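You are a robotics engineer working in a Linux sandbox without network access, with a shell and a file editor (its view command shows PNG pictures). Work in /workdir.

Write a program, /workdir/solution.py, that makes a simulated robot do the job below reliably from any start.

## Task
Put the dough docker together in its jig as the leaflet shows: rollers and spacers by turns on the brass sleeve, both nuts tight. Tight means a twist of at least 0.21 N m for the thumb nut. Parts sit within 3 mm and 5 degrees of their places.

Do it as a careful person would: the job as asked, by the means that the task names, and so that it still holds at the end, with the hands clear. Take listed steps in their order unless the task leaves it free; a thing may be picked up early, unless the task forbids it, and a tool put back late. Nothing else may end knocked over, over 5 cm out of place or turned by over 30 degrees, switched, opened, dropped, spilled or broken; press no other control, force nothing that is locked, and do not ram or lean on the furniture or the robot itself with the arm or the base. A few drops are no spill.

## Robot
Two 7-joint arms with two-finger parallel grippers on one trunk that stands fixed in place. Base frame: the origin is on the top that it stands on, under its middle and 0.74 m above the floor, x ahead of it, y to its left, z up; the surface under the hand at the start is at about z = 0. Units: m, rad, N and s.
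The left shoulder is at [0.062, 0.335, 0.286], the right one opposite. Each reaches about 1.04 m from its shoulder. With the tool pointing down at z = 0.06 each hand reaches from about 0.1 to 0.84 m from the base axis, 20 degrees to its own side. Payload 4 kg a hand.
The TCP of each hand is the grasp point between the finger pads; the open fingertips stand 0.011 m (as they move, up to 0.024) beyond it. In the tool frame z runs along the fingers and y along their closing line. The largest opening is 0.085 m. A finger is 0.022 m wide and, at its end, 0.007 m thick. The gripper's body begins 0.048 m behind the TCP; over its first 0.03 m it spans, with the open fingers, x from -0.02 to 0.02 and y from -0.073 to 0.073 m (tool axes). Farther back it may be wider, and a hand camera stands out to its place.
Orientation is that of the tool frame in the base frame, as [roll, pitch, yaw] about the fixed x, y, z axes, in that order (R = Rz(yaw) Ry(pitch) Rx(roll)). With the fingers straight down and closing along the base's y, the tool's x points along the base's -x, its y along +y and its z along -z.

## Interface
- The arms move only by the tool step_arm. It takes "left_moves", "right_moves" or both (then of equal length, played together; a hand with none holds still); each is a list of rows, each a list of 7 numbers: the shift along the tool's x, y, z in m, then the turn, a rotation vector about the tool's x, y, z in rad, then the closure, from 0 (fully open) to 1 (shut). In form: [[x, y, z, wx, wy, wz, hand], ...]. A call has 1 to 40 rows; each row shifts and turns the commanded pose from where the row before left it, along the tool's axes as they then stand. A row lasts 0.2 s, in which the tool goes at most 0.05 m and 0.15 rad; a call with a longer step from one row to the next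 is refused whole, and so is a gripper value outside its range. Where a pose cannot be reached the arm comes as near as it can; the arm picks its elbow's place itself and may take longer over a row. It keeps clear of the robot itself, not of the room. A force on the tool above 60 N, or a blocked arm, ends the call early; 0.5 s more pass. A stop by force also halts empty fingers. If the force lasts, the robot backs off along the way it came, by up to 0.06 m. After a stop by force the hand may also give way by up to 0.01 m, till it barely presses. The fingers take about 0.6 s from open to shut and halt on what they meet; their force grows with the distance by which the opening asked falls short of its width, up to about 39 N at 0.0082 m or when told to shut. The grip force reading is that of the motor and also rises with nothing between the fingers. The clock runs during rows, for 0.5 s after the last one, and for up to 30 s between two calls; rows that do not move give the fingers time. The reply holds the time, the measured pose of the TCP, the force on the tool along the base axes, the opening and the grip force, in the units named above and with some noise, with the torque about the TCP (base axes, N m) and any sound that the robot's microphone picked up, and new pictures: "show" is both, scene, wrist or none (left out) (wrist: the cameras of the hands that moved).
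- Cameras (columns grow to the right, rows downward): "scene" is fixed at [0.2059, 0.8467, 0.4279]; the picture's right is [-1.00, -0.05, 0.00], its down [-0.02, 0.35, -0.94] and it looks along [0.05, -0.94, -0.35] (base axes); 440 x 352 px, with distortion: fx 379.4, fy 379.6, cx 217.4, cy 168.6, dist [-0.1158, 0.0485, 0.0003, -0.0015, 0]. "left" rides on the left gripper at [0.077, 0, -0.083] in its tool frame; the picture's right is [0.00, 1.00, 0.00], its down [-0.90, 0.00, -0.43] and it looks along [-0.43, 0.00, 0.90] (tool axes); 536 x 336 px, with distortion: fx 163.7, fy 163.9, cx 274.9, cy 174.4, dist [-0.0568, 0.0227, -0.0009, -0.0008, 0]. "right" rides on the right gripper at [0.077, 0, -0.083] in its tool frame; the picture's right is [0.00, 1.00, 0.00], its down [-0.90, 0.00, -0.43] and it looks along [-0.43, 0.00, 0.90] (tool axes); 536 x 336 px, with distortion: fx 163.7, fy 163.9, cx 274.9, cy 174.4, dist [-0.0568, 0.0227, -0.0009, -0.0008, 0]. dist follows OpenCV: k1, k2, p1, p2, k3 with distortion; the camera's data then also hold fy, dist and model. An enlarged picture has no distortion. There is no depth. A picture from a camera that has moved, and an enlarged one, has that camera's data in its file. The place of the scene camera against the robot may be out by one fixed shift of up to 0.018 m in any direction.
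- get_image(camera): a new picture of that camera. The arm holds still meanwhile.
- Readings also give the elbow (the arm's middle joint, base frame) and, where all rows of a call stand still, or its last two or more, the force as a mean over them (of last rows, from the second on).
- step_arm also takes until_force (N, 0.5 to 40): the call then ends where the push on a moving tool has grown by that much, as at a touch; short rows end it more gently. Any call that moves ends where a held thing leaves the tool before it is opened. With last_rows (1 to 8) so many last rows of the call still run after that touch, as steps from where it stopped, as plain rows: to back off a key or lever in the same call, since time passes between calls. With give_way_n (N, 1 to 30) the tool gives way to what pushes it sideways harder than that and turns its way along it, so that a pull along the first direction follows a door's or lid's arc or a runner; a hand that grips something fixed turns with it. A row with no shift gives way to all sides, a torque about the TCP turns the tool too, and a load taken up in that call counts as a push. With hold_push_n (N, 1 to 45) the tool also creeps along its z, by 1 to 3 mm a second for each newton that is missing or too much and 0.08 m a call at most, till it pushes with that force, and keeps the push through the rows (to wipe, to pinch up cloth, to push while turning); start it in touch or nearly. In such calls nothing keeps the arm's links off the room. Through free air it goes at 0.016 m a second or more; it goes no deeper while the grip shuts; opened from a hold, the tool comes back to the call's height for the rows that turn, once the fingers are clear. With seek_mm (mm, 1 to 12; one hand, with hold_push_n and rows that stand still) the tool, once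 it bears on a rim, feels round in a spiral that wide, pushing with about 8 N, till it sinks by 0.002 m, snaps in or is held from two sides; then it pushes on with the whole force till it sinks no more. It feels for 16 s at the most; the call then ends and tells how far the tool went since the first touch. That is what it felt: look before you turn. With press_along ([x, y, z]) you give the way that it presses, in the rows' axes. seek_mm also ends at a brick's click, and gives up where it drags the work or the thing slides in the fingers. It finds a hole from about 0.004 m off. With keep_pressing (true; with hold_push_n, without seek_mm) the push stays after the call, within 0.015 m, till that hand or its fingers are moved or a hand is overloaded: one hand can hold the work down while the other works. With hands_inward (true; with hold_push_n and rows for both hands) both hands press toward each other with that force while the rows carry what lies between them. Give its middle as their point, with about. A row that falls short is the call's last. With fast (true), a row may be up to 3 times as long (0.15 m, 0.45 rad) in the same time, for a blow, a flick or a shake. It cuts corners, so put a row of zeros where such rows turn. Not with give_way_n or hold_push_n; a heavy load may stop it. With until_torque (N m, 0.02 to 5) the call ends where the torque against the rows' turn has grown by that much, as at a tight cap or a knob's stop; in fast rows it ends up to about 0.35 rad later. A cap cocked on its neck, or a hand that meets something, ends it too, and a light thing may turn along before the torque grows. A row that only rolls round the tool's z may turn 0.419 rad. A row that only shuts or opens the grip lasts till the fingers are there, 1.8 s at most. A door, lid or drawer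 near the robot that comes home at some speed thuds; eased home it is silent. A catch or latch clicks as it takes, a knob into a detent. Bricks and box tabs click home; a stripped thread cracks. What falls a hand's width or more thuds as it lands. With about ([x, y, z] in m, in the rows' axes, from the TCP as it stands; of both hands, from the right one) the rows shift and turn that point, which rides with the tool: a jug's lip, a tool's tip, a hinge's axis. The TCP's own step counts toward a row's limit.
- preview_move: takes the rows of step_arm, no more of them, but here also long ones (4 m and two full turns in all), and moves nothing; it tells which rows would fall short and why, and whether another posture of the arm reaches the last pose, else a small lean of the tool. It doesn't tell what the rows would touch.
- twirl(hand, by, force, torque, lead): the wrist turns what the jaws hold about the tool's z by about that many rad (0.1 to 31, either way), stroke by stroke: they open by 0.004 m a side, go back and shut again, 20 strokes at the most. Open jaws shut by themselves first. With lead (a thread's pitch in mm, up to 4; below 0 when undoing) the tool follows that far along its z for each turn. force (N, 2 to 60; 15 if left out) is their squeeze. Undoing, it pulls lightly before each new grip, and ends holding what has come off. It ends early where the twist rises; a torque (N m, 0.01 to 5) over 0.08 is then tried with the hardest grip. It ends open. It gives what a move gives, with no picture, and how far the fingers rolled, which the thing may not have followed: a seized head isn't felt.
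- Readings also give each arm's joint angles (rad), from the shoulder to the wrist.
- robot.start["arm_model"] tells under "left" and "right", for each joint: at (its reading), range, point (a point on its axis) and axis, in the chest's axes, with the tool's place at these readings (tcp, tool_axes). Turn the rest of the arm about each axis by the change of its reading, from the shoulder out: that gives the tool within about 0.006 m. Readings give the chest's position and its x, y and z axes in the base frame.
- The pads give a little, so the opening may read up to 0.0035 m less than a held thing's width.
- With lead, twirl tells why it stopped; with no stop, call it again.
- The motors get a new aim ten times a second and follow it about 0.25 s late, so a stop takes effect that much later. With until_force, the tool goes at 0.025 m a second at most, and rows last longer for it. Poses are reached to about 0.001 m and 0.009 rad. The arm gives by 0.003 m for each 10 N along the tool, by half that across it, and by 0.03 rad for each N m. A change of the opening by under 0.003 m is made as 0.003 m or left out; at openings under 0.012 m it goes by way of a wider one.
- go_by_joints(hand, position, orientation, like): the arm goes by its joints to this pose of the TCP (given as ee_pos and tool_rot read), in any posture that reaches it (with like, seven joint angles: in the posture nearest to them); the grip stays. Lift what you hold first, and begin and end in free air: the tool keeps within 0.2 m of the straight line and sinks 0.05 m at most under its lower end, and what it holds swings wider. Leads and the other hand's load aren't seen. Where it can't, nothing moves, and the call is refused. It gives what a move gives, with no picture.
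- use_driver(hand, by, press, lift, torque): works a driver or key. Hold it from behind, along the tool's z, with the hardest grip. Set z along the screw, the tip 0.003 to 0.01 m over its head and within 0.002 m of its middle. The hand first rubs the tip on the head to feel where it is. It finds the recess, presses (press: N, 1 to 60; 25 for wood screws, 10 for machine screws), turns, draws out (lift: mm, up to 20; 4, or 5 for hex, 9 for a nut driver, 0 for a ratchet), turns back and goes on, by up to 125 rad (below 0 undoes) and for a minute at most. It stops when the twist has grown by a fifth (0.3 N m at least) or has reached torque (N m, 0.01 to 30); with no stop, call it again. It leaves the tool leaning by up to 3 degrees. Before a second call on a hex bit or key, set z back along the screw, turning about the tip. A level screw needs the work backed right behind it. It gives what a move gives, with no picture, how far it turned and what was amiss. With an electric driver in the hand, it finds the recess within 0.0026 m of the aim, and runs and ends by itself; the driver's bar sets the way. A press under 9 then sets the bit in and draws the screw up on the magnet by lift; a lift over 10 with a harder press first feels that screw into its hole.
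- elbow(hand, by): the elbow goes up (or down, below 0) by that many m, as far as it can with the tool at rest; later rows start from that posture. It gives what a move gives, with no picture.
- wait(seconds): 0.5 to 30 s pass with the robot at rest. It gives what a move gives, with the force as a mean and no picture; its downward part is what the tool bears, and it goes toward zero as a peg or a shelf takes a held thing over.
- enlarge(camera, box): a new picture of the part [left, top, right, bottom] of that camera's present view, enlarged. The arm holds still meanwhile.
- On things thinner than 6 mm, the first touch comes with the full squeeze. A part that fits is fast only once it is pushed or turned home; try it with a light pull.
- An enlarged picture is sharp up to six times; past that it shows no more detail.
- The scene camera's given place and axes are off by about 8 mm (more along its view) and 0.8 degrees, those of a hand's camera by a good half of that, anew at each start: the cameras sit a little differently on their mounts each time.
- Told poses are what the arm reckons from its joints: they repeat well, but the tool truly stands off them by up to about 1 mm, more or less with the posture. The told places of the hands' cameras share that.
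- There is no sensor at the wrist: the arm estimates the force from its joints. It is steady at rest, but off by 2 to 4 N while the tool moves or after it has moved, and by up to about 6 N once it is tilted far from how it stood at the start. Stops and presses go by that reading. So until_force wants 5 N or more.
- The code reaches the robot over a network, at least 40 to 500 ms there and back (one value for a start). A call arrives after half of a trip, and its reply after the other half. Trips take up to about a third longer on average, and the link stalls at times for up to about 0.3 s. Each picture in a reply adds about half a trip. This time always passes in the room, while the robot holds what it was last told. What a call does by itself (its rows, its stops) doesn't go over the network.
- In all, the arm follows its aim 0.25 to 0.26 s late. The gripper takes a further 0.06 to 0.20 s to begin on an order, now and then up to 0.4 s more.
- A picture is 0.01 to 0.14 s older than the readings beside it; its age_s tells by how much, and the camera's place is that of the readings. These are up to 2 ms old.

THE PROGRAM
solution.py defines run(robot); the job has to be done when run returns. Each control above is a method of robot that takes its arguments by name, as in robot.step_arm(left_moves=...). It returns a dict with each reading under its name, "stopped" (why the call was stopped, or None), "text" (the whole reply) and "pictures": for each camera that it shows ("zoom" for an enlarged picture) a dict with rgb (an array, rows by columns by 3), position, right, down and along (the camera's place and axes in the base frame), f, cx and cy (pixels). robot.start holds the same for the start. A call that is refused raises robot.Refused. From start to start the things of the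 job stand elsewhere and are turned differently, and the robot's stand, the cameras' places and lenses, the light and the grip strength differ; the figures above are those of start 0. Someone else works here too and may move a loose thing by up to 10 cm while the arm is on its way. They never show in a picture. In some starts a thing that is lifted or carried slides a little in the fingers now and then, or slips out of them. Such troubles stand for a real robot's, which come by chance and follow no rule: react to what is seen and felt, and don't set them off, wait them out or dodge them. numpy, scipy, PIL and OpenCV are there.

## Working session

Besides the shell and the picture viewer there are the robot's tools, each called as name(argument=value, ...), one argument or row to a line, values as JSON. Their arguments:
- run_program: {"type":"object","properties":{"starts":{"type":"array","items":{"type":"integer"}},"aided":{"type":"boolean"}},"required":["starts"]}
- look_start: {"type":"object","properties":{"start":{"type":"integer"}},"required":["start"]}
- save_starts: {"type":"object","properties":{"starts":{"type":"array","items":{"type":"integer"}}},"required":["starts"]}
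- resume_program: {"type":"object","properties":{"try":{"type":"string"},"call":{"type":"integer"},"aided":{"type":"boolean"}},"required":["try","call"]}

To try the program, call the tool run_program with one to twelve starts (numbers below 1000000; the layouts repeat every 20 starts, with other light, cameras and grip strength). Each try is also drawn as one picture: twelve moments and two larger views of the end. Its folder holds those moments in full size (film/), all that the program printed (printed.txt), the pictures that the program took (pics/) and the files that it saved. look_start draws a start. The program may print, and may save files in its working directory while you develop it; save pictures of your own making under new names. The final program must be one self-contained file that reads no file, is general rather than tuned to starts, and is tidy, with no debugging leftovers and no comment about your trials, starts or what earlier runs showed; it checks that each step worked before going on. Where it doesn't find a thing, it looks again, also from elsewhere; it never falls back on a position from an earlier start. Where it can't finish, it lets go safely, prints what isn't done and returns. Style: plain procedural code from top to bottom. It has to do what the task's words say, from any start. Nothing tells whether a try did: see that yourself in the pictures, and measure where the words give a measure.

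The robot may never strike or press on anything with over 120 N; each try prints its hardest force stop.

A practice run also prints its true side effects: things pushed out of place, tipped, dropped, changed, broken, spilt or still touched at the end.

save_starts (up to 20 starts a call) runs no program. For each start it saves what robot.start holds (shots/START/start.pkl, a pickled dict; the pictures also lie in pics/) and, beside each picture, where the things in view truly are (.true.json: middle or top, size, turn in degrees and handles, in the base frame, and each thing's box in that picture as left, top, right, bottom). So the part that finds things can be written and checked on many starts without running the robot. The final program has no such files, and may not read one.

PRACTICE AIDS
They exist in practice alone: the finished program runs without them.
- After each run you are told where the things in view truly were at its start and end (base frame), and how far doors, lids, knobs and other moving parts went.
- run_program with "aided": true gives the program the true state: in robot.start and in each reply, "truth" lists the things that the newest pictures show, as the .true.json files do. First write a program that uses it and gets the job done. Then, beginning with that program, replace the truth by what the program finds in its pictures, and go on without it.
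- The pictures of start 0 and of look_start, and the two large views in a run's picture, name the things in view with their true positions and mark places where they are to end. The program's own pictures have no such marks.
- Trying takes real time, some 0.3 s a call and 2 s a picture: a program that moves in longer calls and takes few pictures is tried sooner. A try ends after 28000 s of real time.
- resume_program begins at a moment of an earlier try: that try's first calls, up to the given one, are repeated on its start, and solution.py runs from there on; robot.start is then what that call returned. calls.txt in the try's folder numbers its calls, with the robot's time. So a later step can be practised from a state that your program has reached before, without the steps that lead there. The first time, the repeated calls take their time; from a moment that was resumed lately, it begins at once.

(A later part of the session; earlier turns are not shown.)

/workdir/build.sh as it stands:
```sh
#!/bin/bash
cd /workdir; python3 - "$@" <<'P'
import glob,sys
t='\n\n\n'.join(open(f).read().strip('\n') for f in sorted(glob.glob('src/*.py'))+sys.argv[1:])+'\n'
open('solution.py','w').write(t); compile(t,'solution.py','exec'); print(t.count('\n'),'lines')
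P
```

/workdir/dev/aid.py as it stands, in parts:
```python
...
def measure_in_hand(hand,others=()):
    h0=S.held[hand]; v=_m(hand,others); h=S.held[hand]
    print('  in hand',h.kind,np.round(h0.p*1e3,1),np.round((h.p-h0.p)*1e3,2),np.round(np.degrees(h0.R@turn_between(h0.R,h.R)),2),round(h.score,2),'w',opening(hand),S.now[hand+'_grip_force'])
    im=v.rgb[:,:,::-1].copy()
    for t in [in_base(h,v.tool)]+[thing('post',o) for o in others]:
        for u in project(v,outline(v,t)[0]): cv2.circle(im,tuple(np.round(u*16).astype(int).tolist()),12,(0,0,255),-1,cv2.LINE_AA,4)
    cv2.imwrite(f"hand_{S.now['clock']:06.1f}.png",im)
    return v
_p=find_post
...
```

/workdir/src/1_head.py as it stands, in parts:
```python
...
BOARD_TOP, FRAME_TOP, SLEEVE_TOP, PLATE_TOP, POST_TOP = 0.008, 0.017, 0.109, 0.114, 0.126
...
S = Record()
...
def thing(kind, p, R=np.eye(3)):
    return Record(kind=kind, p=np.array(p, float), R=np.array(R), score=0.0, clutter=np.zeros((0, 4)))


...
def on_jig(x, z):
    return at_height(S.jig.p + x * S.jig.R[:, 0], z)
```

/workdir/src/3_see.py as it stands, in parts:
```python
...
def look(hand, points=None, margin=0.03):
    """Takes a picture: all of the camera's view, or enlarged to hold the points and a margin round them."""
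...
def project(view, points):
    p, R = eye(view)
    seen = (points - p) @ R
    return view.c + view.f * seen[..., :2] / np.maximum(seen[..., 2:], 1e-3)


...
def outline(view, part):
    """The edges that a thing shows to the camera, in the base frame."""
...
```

```bash
cd /workdir && cat src/6_job.py dev/aid.py; ls runs; ls runs/009_start1; cat runs/009_start1/printed.txt
```

```text
# ---------------------------------------------------------------- the job

def begin(robot):
    vars(S).clear()
    S.robot, S.now = robot, dict(robot.start)
    S.arms = {hand: read_arm(hand) for hand in HANDS}
    S.aim = {hand: tool(hand) for hand in HANDS}
    S.asked = {hand: WIDEST for hand in HANDS}
    S.mount, S.mount_error = {}, {hand: np.zeros(6) for hand in HANDS}
    for hand in HANDS:
        (p, R), picture = tool(hand), robot.start["pictures"][hand]
        S.mount[hand] = R.T @ (picture["position"] - p), R.T @ camera_axes(picture)
    S.busy, S.held, S.calibrated = None, {}, {}
    S.jig, S.parts, S.cleared, S.room, S.stack_top = None, [], [], np.zeros((0, 4)), FRAME_TOP


def leaflet():
    """The steps: the part, where along the frame and how high its middle ends, and how it is turned."""
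    steps = [("sleeve", POST_X, (FRAME_TOP + SLEEVE_TOP) / 2, 0.0)]
    for k in range(9):
        steps.append(("spacer" if k % 2 else "roller", POST_X, FRAME_TOP + 0.01 * k + 0.005, (k % 4 == 2) * PIN_STEP / 2))
    steps += [("grip", -POST_X, (FRAME_TOP + SLEEVE_TOP) / 2, 0.0), ("plate", 0.0, (SLEEVE_TOP + PLATE_TOP) / 2, 0.0)]
    steps += [("nut", x, PLATE_TOP + underside("nut"), 0.0) for x in (POST_X, -POST_X)]
    return [Record(kind=kind, x=x, z=z, turn=turn) for kind, x, z, turn in steps]


def calibrate(hand):
    """Looks at the jig from several sides, to learn where it is and how the camera sits on this hand."""
    columns, options = tall_things(), []
    for yaw in np.arange(0, 2 * np.pi, np.pi / 8):
        R = rot(yaw * Z) @ DOWN
        options.append([plan_way(hand, [(on_jig(0, 0.215) - 0.04 * R[:, 0], R)], WIDEST, columns),
                        plan_way(hand, [(on_jig(0, 0.2) - 0.02 * R[:, 0], R @ rot(0.45 * Y))], WIDEST, columns)])
    square = sorted((way for way, _ in options if way), key=lambda way: way.angles[1][6])
    leaning = [way for _, way in options if way]
    if len(square) < 4 or not leaning:
        raise Stuck(f"the {hand} hand cannot look at the jig from enough sides")
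    middle = np.clip(square[len(square) // 2].angles[1][6], -1.0, 1.0)
    picks = [(square, middle - 1.5), (square, middle), (leaning, middle), (square, middle + 1.5)]
    set_fingers(hand, WIDEST)
    views = []
    for ways, angle in picks if joints(hand)[6] < middle else picks[::-1]:
        for way in sorted(ways, key=lambda way: abs(way.angles[1][6] - angle) + 0.3 * way.cost)[:3]:
            if go_high(way) and go_low(way):
                views.append(look(hand, [on_jig(x, z) for x in (-0.075, 0.075) for z in (0, 0.1)], 0.035))
                break
    jig = thing("jig", S.jig.p, S.jig.R)
    fit(views, jig, [0.01, 0.01, 0.0003, 1e-6, 1e-6, 0.05], np.repeat([0.009, 0.006, 0.004, 0.002, 0.001], 3),
        mount_doubt=np.repeat([0.005, 0.01], 3))
    if len(views) < 3 or jig.score < 0.4:
        raise Stuck(f"the {hand} camera could not be calibrated on the jig")
    S.jig = S.calibrated[hand] = jig
    S.busy = hand


def holds_something(hand, kind):
    return abs(opening(hand) - SHAPES[kind].width + 0.001) < 0.0055


def take(part, step):
    """Looks at a part from close by and grips it; returns the hand that holds it, or None."""
    refused, looked = [], False
    for _ in range(12):
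        way = plan_grasp(part, step, refused)
        if way is None:
            break
        hand = S.busy = way.hand
        if hand not in S.calibrated:
            calibrate(hand)
            continue
        if not close_by(way):
            looked = False
            if not go_high(way):
                refused.append(way)
                continue
            S.asked[hand] = WIDEST
        if not go_low(way):
            refused.append(way)
            continue
        if not looked:
            part, looked = examine(hand, part), True
            if part is None:
                return None
            continue
        set_fingers(hand, way.width)
        p, R = way.poses[1]
        reach = 0.035 if part.kind in TUBES and upright(part) else 0.02
        if not (move(hand, [(p + reach * Z, R)]) and move(hand, [(p, R)], until_force=6)) and tool(hand)[0][2] > p[2] + 0.0015:
            move(hand, way.poses[:1])
            refused.append(way)
            looked = False
            continue
        set_fingers(hand, 0.0)
        if not holds_something(hand, part.kind):
            set_fingers(hand, way.width)
            S.asked[hand] = way.width
            move(hand, way.poses[:1])
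            set_fingers(hand, WIDEST)
            looked = False
            continue
        S.parts.remove(part)
        S.held[hand] = way.held
        if upright(part) and part.kind in ("roller", "spacer") and part.p[2] < 0.007:
            S.cleared.append(at_height(part.p, 0))
        move(hand, [(p + 0.025 * Z, R)], step=0.01)
        return hand
    S.parts.remove(part)
    return None


def in_base(held, pose):
    return thing(held.kind, pose[0] + pose[1] @ held.p, pose[1] @ held.R)


def measure_in_hand(hand, others=()):
    """Looks at the held part, and at other points with it; updates its pose in the fingers and returns the view."""
    held = S.held[hand]
    shape = SHAPES[held.kind]
    guess = in_base(held, tool(hand))
    ends = [guess.p + s * (guess.R[:, 0] * 0.06 if held.kind == "plate" else guess.R[:, 2] * shape.half) for s in (1, -1)]
    view = look(hand, ends + list(others), 0.008 + min(shape.width / 2, 0.022))
    p, R = view.tool
    stay, slid = in_base(held, view.tool), in_base(held, view.tool)
    search(view, stay, 0.0015, 0.0005, plane=(R[:, 0], R[:, 2]))
    fit([view], stay, [0.002, 0.0005, 0.001, 0.004, 0.01, 0.01], axes=R)
    search(view, slid, 0.012, 0.001, np.outer(np.arange(-0.5, 0.51, 0.05), R[:, 1]), (R[:, 0], R[:, 2]))
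    fit([view], slid, [0.004, 0.0005, 0.004, 0.01, 0.1, 0.01], axes=R)
    seen = slid if slid.score > stay.score + 0.06 else stay
    S.held[hand] = thing(held.kind, R.T @ (seen.p - p), R.T @ seen.R)
    S.held[hand].score = seen.score
    return view


def find_post(view, x):
    post = thing("post", on_jig(x, POST_TOP))
    search(view, post, 0.002, 0.0004)
    fit([view], post, [0.001, 0.001, 1e-6, 1e-6, 1e-6, 1e-6], (0.0008, 0.0006, 0.0005))
    return post.p if post.score > 0.35 else on_jig(x, POST_TOP)


def let_go(hand):
    """Opens the fingers a little and lifts them clear."""
    held = S.held.pop(hand)
    set_fingers(hand, SHAPES[held.kind].width + 0.012)
    move(hand, [overhead(hand, S.aim[hand], max(S.aim[hand][0][2] + 0.045, 0.0))], step=0.02)


def carry(hand, plan):
    """Carries the held part along the best open way that plan gives; returns that way, or None."""
    refused = []
    for _ in range(6):
        way = plan(refused)
        if way is None or not holds_something(hand, S.held[hand].kind):
            return None
        if (close_by(way) or go_high(way)) and go_low(way):
            return way
        refused.append(way)
    return None


def lower_onto_post(hand, step):
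    """Brings the held part down over its post; tells whether it went on."""
    posts = (POST_X, -POST_X) if step.kind == "plate" else (step.x,)
    for attempt in range(4):
        way = carry(hand, lambda refused: plan_placing(hand, S.held[hand], step, refused))
        if way is None:
            return False
        view = measure_in_hand(hand, [on_jig(x, POST_TOP) for x in posts])
        held = S.held[hand]
        if askew(held) or not holds_something(hand, step.kind):
            return False
        tips = [find_post(view, x) for x in posts]
        tip, yaw = np.mean(tips, axis=0), way.yaw
        below = underside(step.kind)
        clear = carrying(held, at_height(tip, POST_TOP + 0.018 + below), yaw)
        move(hand, [clear, carrying(held, at_height(tip, POST_TOP + 0.004 + below), yaw)], step=0.015)
        lowest = POST_TOP + below - 0.006 if step.kind == "nut" else lowest_hold(held, step) - 0.0005
        move(hand, [carrying(held, at_height(tip, lowest), yaw)], step=0.02, until_force=8)
        bottom = in_base(held, tool(hand)).p[2] - below
        print("  lowered", step.kind, "bottom", round(bottom, 4), "want", round(lowest - below, 4), S.now[hand + "_wrist_force"], S.now["stopped"])
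        if step.kind == "nut":
            return True
        if bottom < max(lowest - below + 0.002, SLEEVE_TOP - 0.012):
            return True
        move(hand, [clear], step=0.015)
    return False


def screw_on(hand):
    """Runs the nut down its thread and tightens it."""
    def show(label):
        print("  ", label, S.now["clock"], S.now[hand + "_ee_pos"], S.now[hand + "_wrist_force"], S.now[hand + "_moment"], opening(hand), joints(hand)[6], "|", S.now["stopped"], "|", [l for l in S.now["text"].split("\n") if not l.startswith(("left_", "right_", "chest", "clock"))])
    show("start")
    for _ in range(5):
        call("twirl", hand=hand, by=20.0, force=15, torque=NUT_TORQUE, lead=THREAD_PITCH)
        show("twirl")
        if S.now["stopped"]:
            break
    S.aim[hand] = tool(hand)
    return True


def set_down(hand):
    way = carry(hand, lambda refused: plan_setting_down(hand, S.held[hand], refused))
    if way:
        measure_in_hand(hand)
        held = S.held[hand]
        p, R = carrying(held, way.centre, way.yaw)
        move(hand, [(p + 0.015 * Z, R)])
        move(hand, [(p - 0.001 * Z, R)], until_force=5)
        S.parts.append(thing(held.kind, way.centre))
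    let_go(hand)


def do_step(step):
    for _ in range(6):
        hand = take(find(step.kind), step)
        if hand is None:
            continue
        if not askew(S.held[hand]) and lower_onto_post(hand, step):
            if step.kind == "nut":
                screw_on(hand)
            let_go(hand)
            if step.kind in ("roller", "spacer"):
                S.stack_top = step.z + SHAPES[step.kind].half
            return
        set_down(hand)
    raise Stuck(f"the {step.kind} would not go to its place")


def run(robot):
    begin(robot)
    steps = leaflet()
    try:
        survey()
        while steps:
            do_step(steps[0])
            steps.pop(0)
    except (Stuck, robot.Refused) as trouble:
        print(f"Stopped: {trouble}. Not done: {', '.join(step.kind for step in steps)}.")
    for hand in HANDS:
        rise(hand)
KINDS={'brass sleeve':'sleeve','wooden grip':'grip','pin roller':'roller','green spacer':'spacer','side plate':'plate','thumb nut':'nut'}
def truth_update(truth):
    for t in truth:
        if t['name']=='docker frame' and S.jig is None: S.jig=thing('jig',at_height(t['centre'],0),rot((np.radians(t['yaw'])+np.pi)*Z))
        if t['name'] in KINDS:
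            k=KINDS[t['name']]; p=np.array(t['centre'])+(k=='nut')*0.002*Z
            if not any(o.kind==k and apart(o.p,p)<0.01 for o in S.parts): S.parts.append(thing(k,p,rot(np.radians(t['yaw'])*Z)))
def survey():
    truth_update(S.robot.start['truth']); park('left'); h='right'
    for y in (-0.25,0.05):
        pose=(np.array([0.28,y,0.33]),DOWN); swing_to(h,pose,posture(h,pose,0).angles if posture(h,pose,0) else joints(h))
        truth_update(S.robot.get_image(camera=h)['truth'])
    print([(p.kind,p.p.tolist()) for p in S.parts],S.jig.p)
    S.room=np.array([[0.6+0.55*z,y,z,0.02] for y in np.arange(-0.9,0.35,0.03) for z in (0.04,0.1,0.18,0.265)])
def find(kind):
    return min((p for p in S.parts if p.kind==kind),key=lambda p:apart(p.p,S.jig.p))
def examine(hand,part):
    v=look(hand,[part.p+s*SHAPES[part.kind].half*part.R[:,2] for s in (1,-1)],0.08 if part.kind=='plate' else 0.04); p0=part.p.copy()
    search(v,part,0.003,0.001); fit([v],part,[.005,.005,1e-6,1e-6,1e-6,.1 if part.kind in('plate','roller') else 1e-6])
    print(S.now['clock'],'examine',hand,part.kind,np.round(part.p,4),np.round((part.p-p0)*1e3,1),round(part.score,2))
    return part
_m=measure_in_hand
def measure_in_hand(hand,others=()):
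    h0=S.held[hand]; v=_m(hand,others); h=S.held[hand]
    print('  in hand',h.kind,np.round(h0.p*1e3,1),np.round((h.p-h0.p)*1e3,2),np.round(np.degrees(h0.R@turn_between(h0.R,h.R)),2),round(h.score,2),'w',opening(hand),S.now[hand+'_grip_force'])
    im=v.rgb[:,:,::-1].copy()
    for t in [in_base(h,v.tool)]+[thing('post',o) for o in others]:
        for u in project(v,outline(v,t)[0]): cv2.circle(im,tuple(np.round(u*16).astype(int).tolist()),12,(0,0,255),-1,cv2.LINE_AA,4)
    cv2.imwrite(f"hand_{S.now['clock']:06.1f}.png",im)
    return v
_p=find_post
def find_post(view,x):
    p=_p(view,x); print('  post',np.round((p-on_jig(x,POST_TOP))*1e3,2)); return p
_c=calibrate
def calibrate(hand):
    _c(hand); print(S.now['clock'],'calibrated',hand,np.round(S.jig.p,4),np.round(S.mount_error[hand]*[1e3,1e3,1e3,57.3,57.3,57.3],2),round(S.jig.score,2))
002_start1
003_start14
004_start1
005_start1
006_start0
008_start10
008_start13
008_start5
009_start1
calls.txt
film
film.png
hand_0067.5.png
pics
printed.txt
solution.py
[('sleeve', [0.466, -0.305, 0.054]), ('grip', [0.443, -0.085, 0.046]), ('roller', [0.252, 0.247, 0.005]), ('roller', [0.218, 0.123, 0.005]), ('roller', [0.391, 0.273, 0.005]), ('roller', [0.377, 0.091, 0.005]), ('roller', [0.489, 0.121, 0.005]), ('spacer', [0.302, 0.07, 0.005]), ('spacer', [0.274, -0.067, 0.005]), ('spacer', [0.263, -0.207, 0.005]), ('spacer', [0.21, -0.196, 0.005]), ('plate', [0.389, -0.355, 0.021]), ('nut', [0.321, -0.426, 0.017]), ('nut', [0.16, -0.129, 0.009000000000000001])] [ 0.36 -0.11  0.  ]
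43.8 calibrated right [ 3.597e-01 -1.101e-01 -1.000e-04] [ 3.61 -0.65 -0.71  0.45 -0.53 -0.53] 0.86
50.8 examine right sleeve [ 0.4659 -0.3055  0.054 ] [-0.1 -0.5 -0. ] 0.88
  in hand sleeve [ 0.   0.  41.1] [ 0.56 -0.18  1.31] [-0.05  0.16  0.  ] 0.77 w 0.0128 41.0
  post [ 1.68 -0.55 -0.  ]
  lowered sleeve bottom 0.0166 want 0.0165 [-1.2, 0.4, -1.8] None
84.7 examine right roller [0.3771 0.0907 0.005 ] [ 0.1 -0.3 -0. ] 0.84
Traceback (most recent call last):
  File "solution.py", line 938, in run
    do_step(steps[0])
    ~~~~~~~^^^^^^^^^^
  File "solution.py", line 918, in do_step
    hand = take(find(step.kind), step)
  File "solution.py", line 802, in take
    S.parts.remove(part)
    ~~~~~~~~~~~~~~^^^^^^
ValueError: The truth value of an array with more than one element is ambiguous. Use a.any() or a.all()
```

View /workdir/runs/009_start1/hand_0067.5.png

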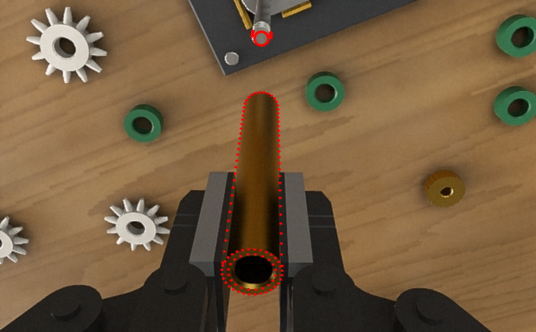

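```bash
cd /workdir && cat runs/009_start1/calls.txt | cut -c1-150
```

```text
1 1.4 s step_arm
2 6.2 s go_by_joints
3 11.0 s go_by_joints
4 11.2 s get_image
5 14.2 s go_by_joints
6 14.4 s get_image
7 15.8 s step_arm
8 17.9 s go_by_joints
9 18.1 s preview_move
10 19.9 s step_arm
11 20.0 s enlarge
12 22.0 s step_arm
13 27.1 s go_by_joints
14 27.2 s preview_move
15 29.0 s step_arm
16 29.2 s enlarge
17 31.1 s step_arm
18 33.4 s go_by_joints
19 33.5 s preview_move
20 35.4 s step_arm
21 35.5 s enlarge
22 37.2 s step_arm
23 41.8 s go_by_joints
24 41.9 s preview_move
25 43.8 s step_arm
26 43.9 s enlarge
27 45.9 s step_arm
28 48.6 s go_by_joints
29 48.7 s preview_move
30 50.8 s step_arm
31 50.9 s enlarge
32 51.2 s preview_move
33 52.2 s step_arm
34 53.9 s step_arm
35 54.9 s step_arm
36 57.2 s step_arm
37 58.8 s step_arm
38 60.3 s step_arm
39 62.9 s step_arm
40 65.5 s go_by_joints
41 65.7 s preview_move
42 67.5 s step_arm
43 67.7 s enlarge
44 69.4 s step_arm
45 74.8 s step_arm
46 76.4 s step_arm
47 77.9 s step_arm
48 80.0 s step_arm
49 81.9 s go_by_joints
50 82.1 s preview_move
51 84.7 s step_arm
52 84.9 s enlarge
53 85.2 s preview_move
54 86.2 s step_arm
55 87.8 s step_arm
56 89.1 s step_arm
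57 90.7 s step_arm
58 92.3 s step_arm
```

```bash
cd /workdir && python3 - <<'P'
import re
t=open('src/6_job.py').read()
t=t.replace("S.parts.remove(part)","forget(part)")
t=t.replace('''def holds_something(hand, kind):''','''def forget(part):
    S.parts = [other for other in S.parts if other is not part]


def holds_something(hand, kind):''')
t=t.replace('''def find_post(view, x):
    post = thing("post", on_jig(x, POST_TOP))
''','''def find_post(hand, x):
    post = thing("post", on_jig(x, POST_TOP))
    view = post.view = look(hand, [post.p], 0.012)
    S.last = post
''')
t=t.replace("view = measure_in_hand(hand, [on_jig(x, POST_TOP) for x in posts])","measure_in_hand(hand)")
t=t.replace("find_post(view, x) for","find_post(hand, x) for")
open('src/6_job.py','w').write(t)
t=open('dev/aid.py').read()
t=t.replace('''def find_post(view,x):
    p=_p(view,x); print('  post',np.round((p-on_jig(x,POST_TOP))*1e3,2)); return p''','''def overlay(name,v,things):
    im=v.rgb[:,:,::-1].copy()
    for t in things:
        for u in project(v,outline(v,t)[0]): cv2.circle(im,tuple(np.round(u*16).astype(int).tolist()),12,(0,0,255),-1,cv2.LINE_AA,4)
    cv2.imwrite(f"{name}_{S.now['clock']:06.1f}.png",im)
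def find_post(hand,x):
    p=_p(hand,x); print('  post',np.round((p-on_jig(x,POST_TOP))*1e3,2),round(S.last.score,2)); overlay('post',S.last.view,[S.last]); return p''')
open('dev/aid.py','w').write(t)
P
./build.sh dev/aid.py
```

```text
992 lines
```

run_program(
  starts=[1],
  aided=true,
)

```text
start 1: the program ran to its end; ended at 773 s after 363 calls; force stops 0; side effects: none; picture: runs/010_start1/film.png
truly, at the start (base frame, m): brass sleeve middle [0.466, -0.305, 0.054], turned -86.0 degrees; wooden grip middle [0.443, -0.085, 0.046], turned 96.0 degrees; pin roller middle [0.252, 0.247, 0.005], turned 63.0 degrees; pin roller middle [0.218, 0.123, 0.005], turned -97.0 degrees; pin roller middle [0.391, 0.273, 0.005], turned -170.0 degrees; pin roller middle [0.377, 0.091, 0.005], turned 146.0 degrees; pin roller middle [0.489, 0.121, 0.005], turned 152.0 degrees; green spacer middle [0.302, 0.07, 0.005], turned 40.0 degrees; green spacer middle [0.274, -0.067, 0.005], turned -49.0 degrees; green spacer middle [0.263, -0.207, 0.005], turned -161.0 degrees; green spacer middle [0.21, -0.196, 0.005], turned 105.0 degrees; side plate middle [0.389, -0.355, 0.021], turned -86.0 degrees; thumb nut middle [0.321, -0.426, 0.015], turned -31.0 degrees; docker leaflet middle [0.67, 0.112, 0.133], turned -92.0 degrees; blue parts board middle [0.389, -0.355, 0.015], turned -86.0 degrees; docker frame middle [0.36, -0.11, 0.069], turned -90.0 degrees
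truly, at the end (base frame, m): brass sleeve middle [0.359, -0.054, 0.063], turned -29.0 degrees; wooden grip middle [0.36, -0.164, 0.063], turned 90.0 degrees; pin roller middle [0.358, -0.054, 0.081], turned 45.0 degrees; pin roller middle [0.359, -0.054, 0.062], turned -120.0 degrees; pin roller middle [0.359, -0.054, 0.101], turned -180.0 degrees; pin roller middle [0.359, -0.054, 0.022], turned 90.0 degrees; pin roller middle [0.358, -0.054, 0.042], turned 132.0 degrees; green spacer middle [0.358, -0.054, 0.091], turned 19.0 degrees; green spacer middle [0.359, -0.055, 0.032], turned -42.0 degrees; green spacer middle [0.359, -0.055, 0.052], turned -80.0 degrees; green spacer middle [0.358, -0.054, 0.071], turned 64.0 degrees; side plate middle [0.36, -0.109, 0.111], turned -89.0 degrees; thumb nut middle [0.366, -0.054, 0.127], turned 145.0 degrees; thumb nut middle [0.361, -0.165, 0.121], turned 70.0 degrees; docker frame middle [0.36, -0.11, 0.069], turned -89.0 degrees; blue parts board middle [0.389, -0.355, 0.015], turned -86.0 degrees
 0.  ] 0.75
  lowered grip bottom 0.0164 want 0.0165 [-0.3, 1.0, -0.5] None
427.1 examine right plate [ 0.389 -0.355  0.021] [-0.  0. -0.] 0.88
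  in hand plate [ 0.   0.  18.6] [ 0.35 -0.01  2.06] [-0.    0.17 -0.1 ] 0.84 w 0.0319 40.9
  post [0. 0. 0.] 0.29
  post [0.1  0.72 0.  ] 0.75
  lowered plate bottom 0.1085 want 0.1085 [0.0, 0.4, -0.3] None
493.6 calibrated left [ 3.613e-01 -1.100e-01 -2.000e-04] [ 1.39 -3.72 12.34 -0.29  0.03 -0.15] 0.45
500.1 examine left nut [ 0.1607 -0.1291  0.009 ] [ 0.7 -0.1 -0. ] 0.66
  in hand nut [ 0.   0.  19.8] [-2.78 -0.41  0.18] [-0.04  0.15  0.  ] 0.42 w 0.0279 40.4
  post [-0.27  0.16  0.  ] 0.78
  lowered nut bottom 0.126 want 0.12 [0.0, 0.0, 1.7] stopped in row 2 (left hand): the force on the tool changed by as much as was asked; the commanded pose now lies on the row's line, as far along as the tool got
   start 519.9 [0.3639, -0.0551, 0.1549] [0.0, 0.0, 1.7] [-0.09, 0.21, 0.02] 0.0279 -0.897 | stopped in row 2 (left hand): the force on the tool changed by as much as was asked; the commanded pose now lies on the row's line, as far along as the tool got | ["left joints allow a turn about the tool's z of: [4.887, -2.967]", "stopped in row 2 (left hand): the force on the tool changed by as much as was asked; the commanded pose now lies on the row's line, as far along as the tool got"]
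   twirl 543.4 [0.3664, -0.0542, 0.1569] [0.5, 2.3, 1.6] [-0.43, 0.14, -0.15] 0.0147 0.304 | the grip shut on nothing | ['fingers rolled: 4.538', 'strokes: 2', 'stopped: the grip shut on nothing']
559.6 examine right nut [ 0.3209 -0.4266  0.017 ] [-0.1 -0.6 -0. ] 0.66
  in hand nut [ 0.   0.  19.8] [0.24 0.02 1.16] [-0.01  0.04 -0.  ] 0.51 w 0.0275 40.7
  post [-1.56  0.73 -0.  ] 0.68
  lowered nut bottom 0.1208 want 0.12 [-0.4, -1.7, 1.7] None
   start 581.5 [0.3596, -0.1646, 0.1507] [-0.4, -1.7, 1.7] [0.17, -0.18, 0.14] 0.0275 -0.897 | None | ["right joints allow a turn about the tool's z of: [3.491, -5.411]"]
   twirl 646.6 [0.3596, -0.1649, 0.1466] [-0.1, 1.0, -1.3] [-0.16, -0.02, 0.1] 0.042 -3.06 | None | ['fingers rolled: 15.708', 'strokes: 6']
   twirl 706.8 [0.3596, -0.1651, 0.1444] [-1.0, 1.5, -0.3] [-0.17, -0.27, 0.1] 0.042 -3.065 | None | ['fingers rolled: 12.741', 'strokes: 5']
   twirl 768.8 [0.3595, -0.165, 0.1428] [-0.5, 0.5, 0.0] [-0.1, -0.11, 0.16] 0.042 -0.895 | the twist at the wrist rose to the torque asked for | ['fingers rolled: 9.477', 'strokes: 6', 'stopped: the twist at the wrist rose to the torque asked for']
```

View /workdir/runs/010_start1/film.png

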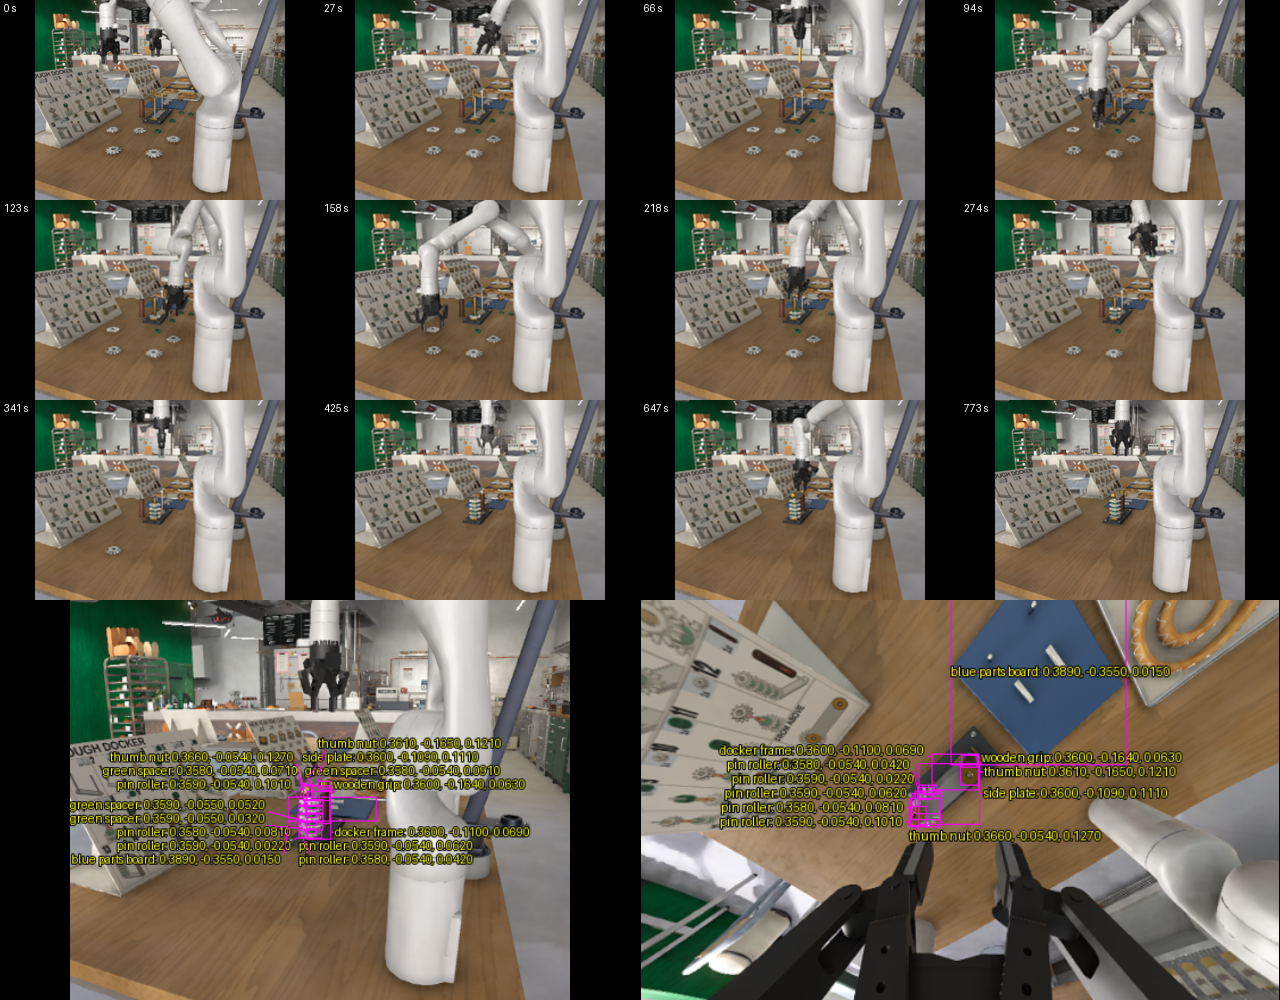

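```bash
cd /workdir && head -60 runs/010_start1/printed.txt | cut -c1-170; ls runs/010_start1 | tr '\n' ' '
```

```text
[('sleeve', [0.466, -0.305, 0.054]), ('grip', [0.443, -0.085, 0.046]), ('roller', [0.252, 0.247, 0.005]), ('roller', [0.218, 0.123, 0.005]), ('roller', [0.391, 0.273, 0.0
43.7 calibrated right [ 3.597e-01 -1.101e-01 -3.000e-04] [ 3.68 -0.58 -0.49  0.43 -0.62 -0.36] 0.85
50.5 examine right sleeve [ 0.4662 -0.3054  0.054 ] [ 0.2 -0.4 -0. ] 0.88
  in hand sleeve [ 0.   0.  41.1] [-0.34 -0.11  1.58] [-0.03  0.38  0.  ] 0.8 w 0.0137 40.6
  post [0.07 0.36 0.  ] 0.81
  lowered sleeve bottom 0.0168 want 0.0165 [-1.1, -0.6, -0.9] None
84.9 examine right roller [0.3766 0.091  0.005 ] [-0.4  0.  -0. ] 0.81
  in hand roller [ 0.   0.  17.2] [ 0.49 -0.13  0.99] [ 0.08  0.25 -0.24] 0.76 w 0.0548 40.7
  post [ 0.27  0.26 -0.  ] 0.85
  lowered roller bottom 0.0603 want 0.0603 [-1.5, 0.7, 0.3] None
118.8 examine right spacer [ 0.2744 -0.0675  0.005 ] [ 0.4 -0.5 -0. ] 0.85
  in hand spacer [-1.5  0.  23. ] [1.38 0.02 0.92] [-0.01  0.13 -0.01] 0.7 w 0.0269 41.2
  post [0.16 0.64 0.  ] 0.83
  lowered spacer bottom 0.055 want 0.0545 [-0.9, -0.2, -0.9] None
151.9 examine right roller [0.4892 0.1208 0.005 ] [ 0.2 -0.2 -0. ] 0.8
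  in hand roller [ 0.   0.  17.2] [ 0.49 -0.11  0.99] [-0.    0.   -0.06] 0.76 w 0.0548 40.5
  post [ 0.07  0.77 -0.  ] 0.86
  lowered roller bottom 0.0608 want 0.0603 [-1.6, 0.7, -1.2] None
188.8 examine right spacer [ 0.2623 -0.2075  0.005 ] [-0.7 -0.5 -0. ] 0.9
  in hand spacer [-1.5  0.  23. ] [-0.43 -0.11  0.96] [ 0.03 -0.12  0.04] 0.73 w 0.0273 41.1
  post [0.25 0.73 0.  ] 0.8
  lowered spacer bottom 0.0543 want 0.0545 [-0.7, -0.2, -1.1] None
226.4 examine right roller [0.2182 0.1231 0.005 ] [ 0.2  0.1 -0. ] 0.79
  in hand roller [ 0.   0.  17.2] [ 0.39 -0.08  1.4 ] [0.05 0.17 0.04] 0.76 w 0.0548 40.5
  post [-0.11  0.8   0.  ] 0.87
  lowered roller bottom 0.0604 want 0.0599 [-1.6, -0.7, -0.8] None
262.0 examine right spacer [ 0.2095 -0.1948  0.005 ] [-0.5  1.2 -0. ] 0.84
  in hand spacer [ 3.8  0.  23.9] [ 0.41 -0.13  1.48] [ 0.03 -0.23 -0.06] 0.71 w 0.0275 41.0
  post [ 0.08  1.13 -0.  ] 0.88
  lowered spacer bottom 0.0664 want 0.0665 [-0.9, 0.5, -1.4] None
295.1 examine right roller [0.2516 0.2469 0.005 ] [-0.4 -0.1 -0. ] 0.81
  in hand roller [ 0.   0.  17.2] [-0.32 -0.11  1.06] [ 0.05 -0.09 -0.2 ] 0.72 w 0.0548 40.9
  post [-0.35  0.77  0.  ] 0.85
  lowered roller bottom 0.0767 want 0.0765 [-0.5, 0.9, -0.5] None
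327.6 examine right spacer [0.302  0.0702 0.005 ] [-0.   0.2  0. ] 0.87
  in hand spacer [ 0.   0.  21.4] [ 0.76 -0.13  0.78] [ 0.01 -0.06  0.  ] 0.72 w 0.0273 40.7
  post [-0.45  0.87  0.  ] 0.83
  lowered spacer bottom 0.0869 want 0.0865 [0.8, 0.7, -0.2] None
359.8 examine right roller [0.3911 0.2738 0.005 ] [ 0.1  0.8 -0. ] 0.8
  in hand roller [ 0.   0.  17.2] [-0.21 -0.12  1.04] [ 0.02 -0.09 -0.11] 0.79 w 0.0548 40.3
  post [-0.32  0.94  0.  ] 0.8
  lowered roller bottom 0.0972 want 0.0965 [-0.7, 1.3, -1.4] None
392.1 examine right grip [ 0.4428 -0.0847  0.046 ] [-0.2  0.3 -0. ] 0.82
  in hand grip [ 0.   0.  40.4] [ 0.96 -0.01  0.62] [-0.29 -0.03 -0.  ] 0.73 w 0.0279 40.7
  post [0.13 0.81 0.  ] 0.75
  lowered grip bottom 0.0164 want 0.0165 [-0.3, 1.0, -0.5] None
427.1 examine right plate [ 0.389 -0.355  0.021] [-0.  0. -0.] 0.88
  in hand plate [ 0.   0.  18.6] [ 0.35 -0.01  2.06] [-0.    0.17 -0.1 ] 0.84 w 0.0319 40.9
  post [0. 0. 0.] 0.29
  post [0.1  0.72 0.  ] 0.75
  lowered plate bottom 0.1085 want 0.1085 [0.0, 0.4, -0.3] None
493.6 calibrated left [ 3.613e-01 -1.100e-01 -2.000e-04] [ 1.39 -3.72 12.34 -0.29  0.03 -0.15] 0.45
500.1 examine left nut [ 0.1607 -0.1291  0.009 ] [ 0.7 -0.1 -0. ] 0.66
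  in hand nut [ 0.   0.  19.8] [-2.78 -0.41  0.18] [-0.04  0.15  0.  ] 0.42 w 0.0279 40.4
  post [-0.27  0.16  0.  ] 0.78
  lowered nut bottom 0.126 want 0.12 [0.0, 0.0, 1.7] stopped in row 2 (left hand): the force on the tool changed by as much as was asked; the commanded pose now lies on t
   start 519.9 [0.3639, -0.0551, 0.1549] [0.0, 0.0, 1.7] [-0.09, 0.21, 0.02] 0.0279 -0.897 | stopped in row 2 (left hand): the force on the tool changed by as much as was
   twirl 543.4 [0.3664, -0.0542, 0.1569] [0.5, 2.3, 1.6] [-0.43, 0.14, -0.15] 0.0147 0.304 | the grip shut on nothing | ['fingers rolled: 4.538', 'strokes: 2', 'stopped: 
559.6 examine right nut [ 0.3209 -0.4266  0.017 ] [-0.1 -0.6 -0. ] 0.66
  in hand nut [ 0.   0.  19.8] [0.24 0.02 1.16] [-0.01  0.04 -0.  ] 0.51 w 0.0275 40.7
calls.txt film film.png hand_0067.8.png hand_0102.5.png hand_0134.6.png hand_0168.7.png hand_0209.1.png hand_0242.2.png hand_0279.1.png hand_0312.5.png hand_0343.7.png hand_0377.3.png hand_0408.2.png hand_0444.0.png hand_0516.3.png hand_0578.0.png pics post_0067.8.png post_0102.5.png post_0134.6.png post_0168.7.png post_0209.1.png post_0242.2.png post_0279.1.png post_0312.5.png post_0343.7.png post_0377.3.png post_0408.2.png post_0444.0.png post_0516.3.png post_0578.0.png printed.txt solution.py 
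```

```bash
cd /workdir
tail -22 runs/010_start1/calls.txt
cat > solution.py <<'E'
import numpy as np
from scipy.spatial.transform import Rotation
def run(robot):
    h='right'
    def show(l,r):
        print(l,r['clock'],r[h+'_ee_pos'],'j7',r[h+'_joint angles'][6],'F',r[h+'_wrist_force'],'M',r[h+'_moment'],r[h+'_gripper_width'],r[h+'_grip_force'],r['stopped'],[x for x in r['text'].split('\n') if not x.startswith(('left','right','chest','clock'))])
    show('wait',robot.wait(seconds=1))
    show('shut',robot.step_arm(right_moves=[[0,0,0,0,0,0,1]]*4))
    for k in range(24):
        show('turn%d'%k,robot.step_arm(right_moves=[[0,0,0,0,0,0.01,1]]+[[0,0,0,0,0,0,1]]*3))
    for k in range(36):
        show('back%d'%k,robot.step_arm(right_moves=[[0,0,0,0,0,-0.015,1]]+[[0,0,0,0,0,0,1]]*3))
E
```

```text
342 559.8 s enlarge
343 560.1 s preview_move
344 561.1 s step_arm
345 562.7 s step_arm
346 564.0 s step_arm
347 565.6 s step_arm
348 567.2 s step_arm
349 568.7 s step_arm
350 571.3 s step_arm
351 575.8 s go_by_joints
352 576.0 s preview_move
353 578.0 s step_arm
354 578.1 s enlarge
355 578.5 s enlarge
356 580.3 s step_arm
357 581.5 s step_arm
358 646.6 s twirl
359 706.8 s twirl
360 768.8 s twirl
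361 770.1 s step_arm
362 771.5 s step_arm
363 773.4 s step_arm
```

resume_program(
  try="010_start1",
  call=360,
)

```text
start 1: the program ran to its end; ended at 859 s after 62 calls; force stops 0; side effects: dk nut1 is still touched; picture: runs/011_start1/film.png
truly, at the start (base frame, m): brass sleeve middle [0.466, -0.305, 0.054], turned -86.0 degrees; wooden grip middle [0.443, -0.085, 0.046], turned 96.0 degrees; pin roller middle [0.252, 0.247, 0.005], turned 63.0 degrees; pin roller middle [0.218, 0.123, 0.005], turned -97.0 degrees; pin roller middle [0.391, 0.273, 0.005], turned -170.0 degrees; pin roller middle [0.377, 0.091, 0.005], turned 146.0 degrees; pin roller middle [0.489, 0.121, 0.005], turned 152.0 degrees; green spacer middle [0.302, 0.07, 0.005], turned 40.0 degrees; green spacer middle [0.274, -0.067, 0.005], turned -49.0 degrees; green spacer middle [0.263, -0.207, 0.005], turned -161.0 degrees; green spacer middle [0.21, -0.196, 0.005], turned 105.0 degrees; side plate middle [0.389, -0.355, 0.021], turned -86.0 degrees; thumb nut middle [0.321, -0.426, 0.015], turned -31.0 degrees; docker leaflet middle [0.67, 0.112, 0.133], turned -92.0 degrees; blue parts board middle [0.389, -0.355, 0.015], turned -86.0 degrees; docker frame middle [0.36, -0.11, 0.069], turned -90.0 degrees
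truly, at the end (base frame, m): brass sleeve middle [0.359, -0.055, 0.063], turned -29.0 degrees; wooden grip middle [0.36, -0.164, 0.063], turned 90.0 degrees; pin roller middle [0.358, -0.055, 0.081], turned 45.0 degrees; pin roller middle [0.359, -0.055, 0.062], turned -120.0 degrees; pin roller middle [0.359, -0.055, 0.101], turned -180.0 degrees; pin roller middle [0.359, -0.054, 0.022], turned 90.0 degrees; pin roller middle [0.359, -0.055, 0.042], turned 132.0 degrees; green spacer middle [0.358, -0.055, 0.091], turned 19.0 degrees; green spacer middle [0.359, -0.055, 0.032], turned -42.0 degrees; green spacer middle [0.359, -0.055, 0.052], turned -80.0 degrees; green spacer middle [0.359, -0.055, 0.071], turned 64.0 degrees; side plate middle [0.36, -0.109, 0.112], turned -89.0 degrees; thumb nut middle [0.366, -0.055, 0.127], turned 145.0 degrees; thumb nut middle [0.36, -0.165, 0.121], turned 86.0 degrees; docker frame middle [0.36, -0.11, 0.069], turned -89.0 degrees; blue parts board middle [0.389, -0.355, 0.015], turned -86.0 degrees
0.1429] j7 -0.93 F [0.1, 0.1, 0.6] M [0.08, -0.08, -0.12] 0.0279 40.7 None []
back14 828.7 [0.36, -0.1646, 0.1429] j7 -0.918 F [0.0, -0.4, -0.1] M [0.17, -0.13, -0.11] 0.0279 41.3 None []
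back15 830.1 [0.36, -0.1646, 0.1429] j7 -0.902 F [-0.2, 0.8, 1.3] M [-0.06, -0.2, -0.04] 0.0279 40.7 None []
back16 831.6 [0.3601, -0.1646, 0.1429] j7 -0.892 F [-0.6, 0.3, 1.3] M [0.04, -0.13, -0.09] 0.0279 40.9 None []
back17 833.0 [0.3599, -0.1646, 0.1429] j7 -0.88 F [-0.9, 0.4, 1.5] M [0.05, -0.26, -0.11] 0.0279 41.1 None []
back18 834.5 [0.3601, -0.1646, 0.1429] j7 -0.866 F [-1.2, -0.2, 1.2] M [0.15, -0.2, -0.17] 0.0279 41.1 None []
back19 835.9 [0.36, -0.1646, 0.1429] j7 -0.857 F [-1.1, 0.5, 1.5] M [0.1, -0.22, -0.28] 0.0279 40.3 None []
back20 837.4 [0.3602, -0.1646, 0.1429] j7 -0.843 F [-1.2, -0.1, 0.8] M [0.25, -0.17, -0.18] 0.0279 40.7 None []
back21 838.8 [0.3601, -0.1646, 0.1429] j7 -0.829 F [-0.9, 0.2, 0.4] M [0.09, -0.2, 0.02] 0.0279 40.9 None []
back22 840.2 [0.3602, -0.1646, 0.1429] j7 -0.813 F [-0.4, -1.1, 0.4] M [0.25, -0.12, -0.07] 0.0279 40.4 None []
back23 841.7 [0.36, -0.1646, 0.1429] j7 -0.806 F [0.4, 0.8, 1.2] M [-0.02, -0.2, -0.15] 0.0279 41.0 None []
back24 843.1 [0.3601, -0.1646, 0.1429] j7 -0.787 F [-0.7, -0.1, 0.8] M [0.01, -0.2, 0.03] 0.0279 40.9 None []
back25 844.6 [0.3602, -0.1647, 0.1429] j7 -0.775 F [-0.5, 0.5, 0.1] M [-0.06, -0.15, -0.01] 0.0279 41.0 None []
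back26 846.0 [0.36, -0.1647, 0.1429] j7 -0.768 F [0.3, 1.2, -0.5] M [-0.17, -0.25, -0.15] 0.0279 40.4 None []
back27 847.5 [0.3602, -0.1647, 0.1429] j7 -0.75 F [-0.5, 1.2, 0.0] M [-0.1, -0.2, 0.06] 0.0279 40.7 None []
back28 848.9 [0.3601, -0.1647, 0.1429] j7 -0.74 F [0.1, -0.1, 0.1] M [0.03, -0.21, -0.06] 0.0279 40.8 None []
back29 850.4 [0.36, -0.1647, 0.1429] j7 -0.724 F [-0.4, 0.6, 0.4] M [-0.08, -0.26, -0.13] 0.0279 40.5 None []
back30 851.8 [0.3601, -0.1647, 0.1429] j7 -0.71 F [-0.7, 0.1, 0.6] M [-0.02, -0.27, -0.02] 0.0279 40.7 None []
back31 853.2 [0.36, -0.1647, 0.1429] j7 -0.7 F [-0.3, 0.9, -0.2] M [-0.13, -0.36, -0.08] 0.0279 41.0 None []
back32 854.7 [0.3601, -0.1647, 0.1429] j7 -0.688 F [-1.1, 0.8, -0.9] M [-0.15, -0.29, 0.01] 0.0279 40.6 None []
back33 856.1 [0.3602, -0.1647, 0.1429] j7 -0.674 F [-0.4, 0.4, -0.5] M [-0.03, -0.17, 0.06] 0.0279 41.0 None []
back34 857.7 [0.3599, -0.1647, 0.1429] j7 -0.66 F [0.0, 1.1, -0.4] M [0.03, -0.16, 0.1] 0.0279 40.9 None []
back35 859.2 [0.3601, -0.1647, 0.1429] j7 -0.646 F [-0.2, 1.2, -0.8] M [0.01, -0.15, 0.1] 0.0279 40.8 None []
```

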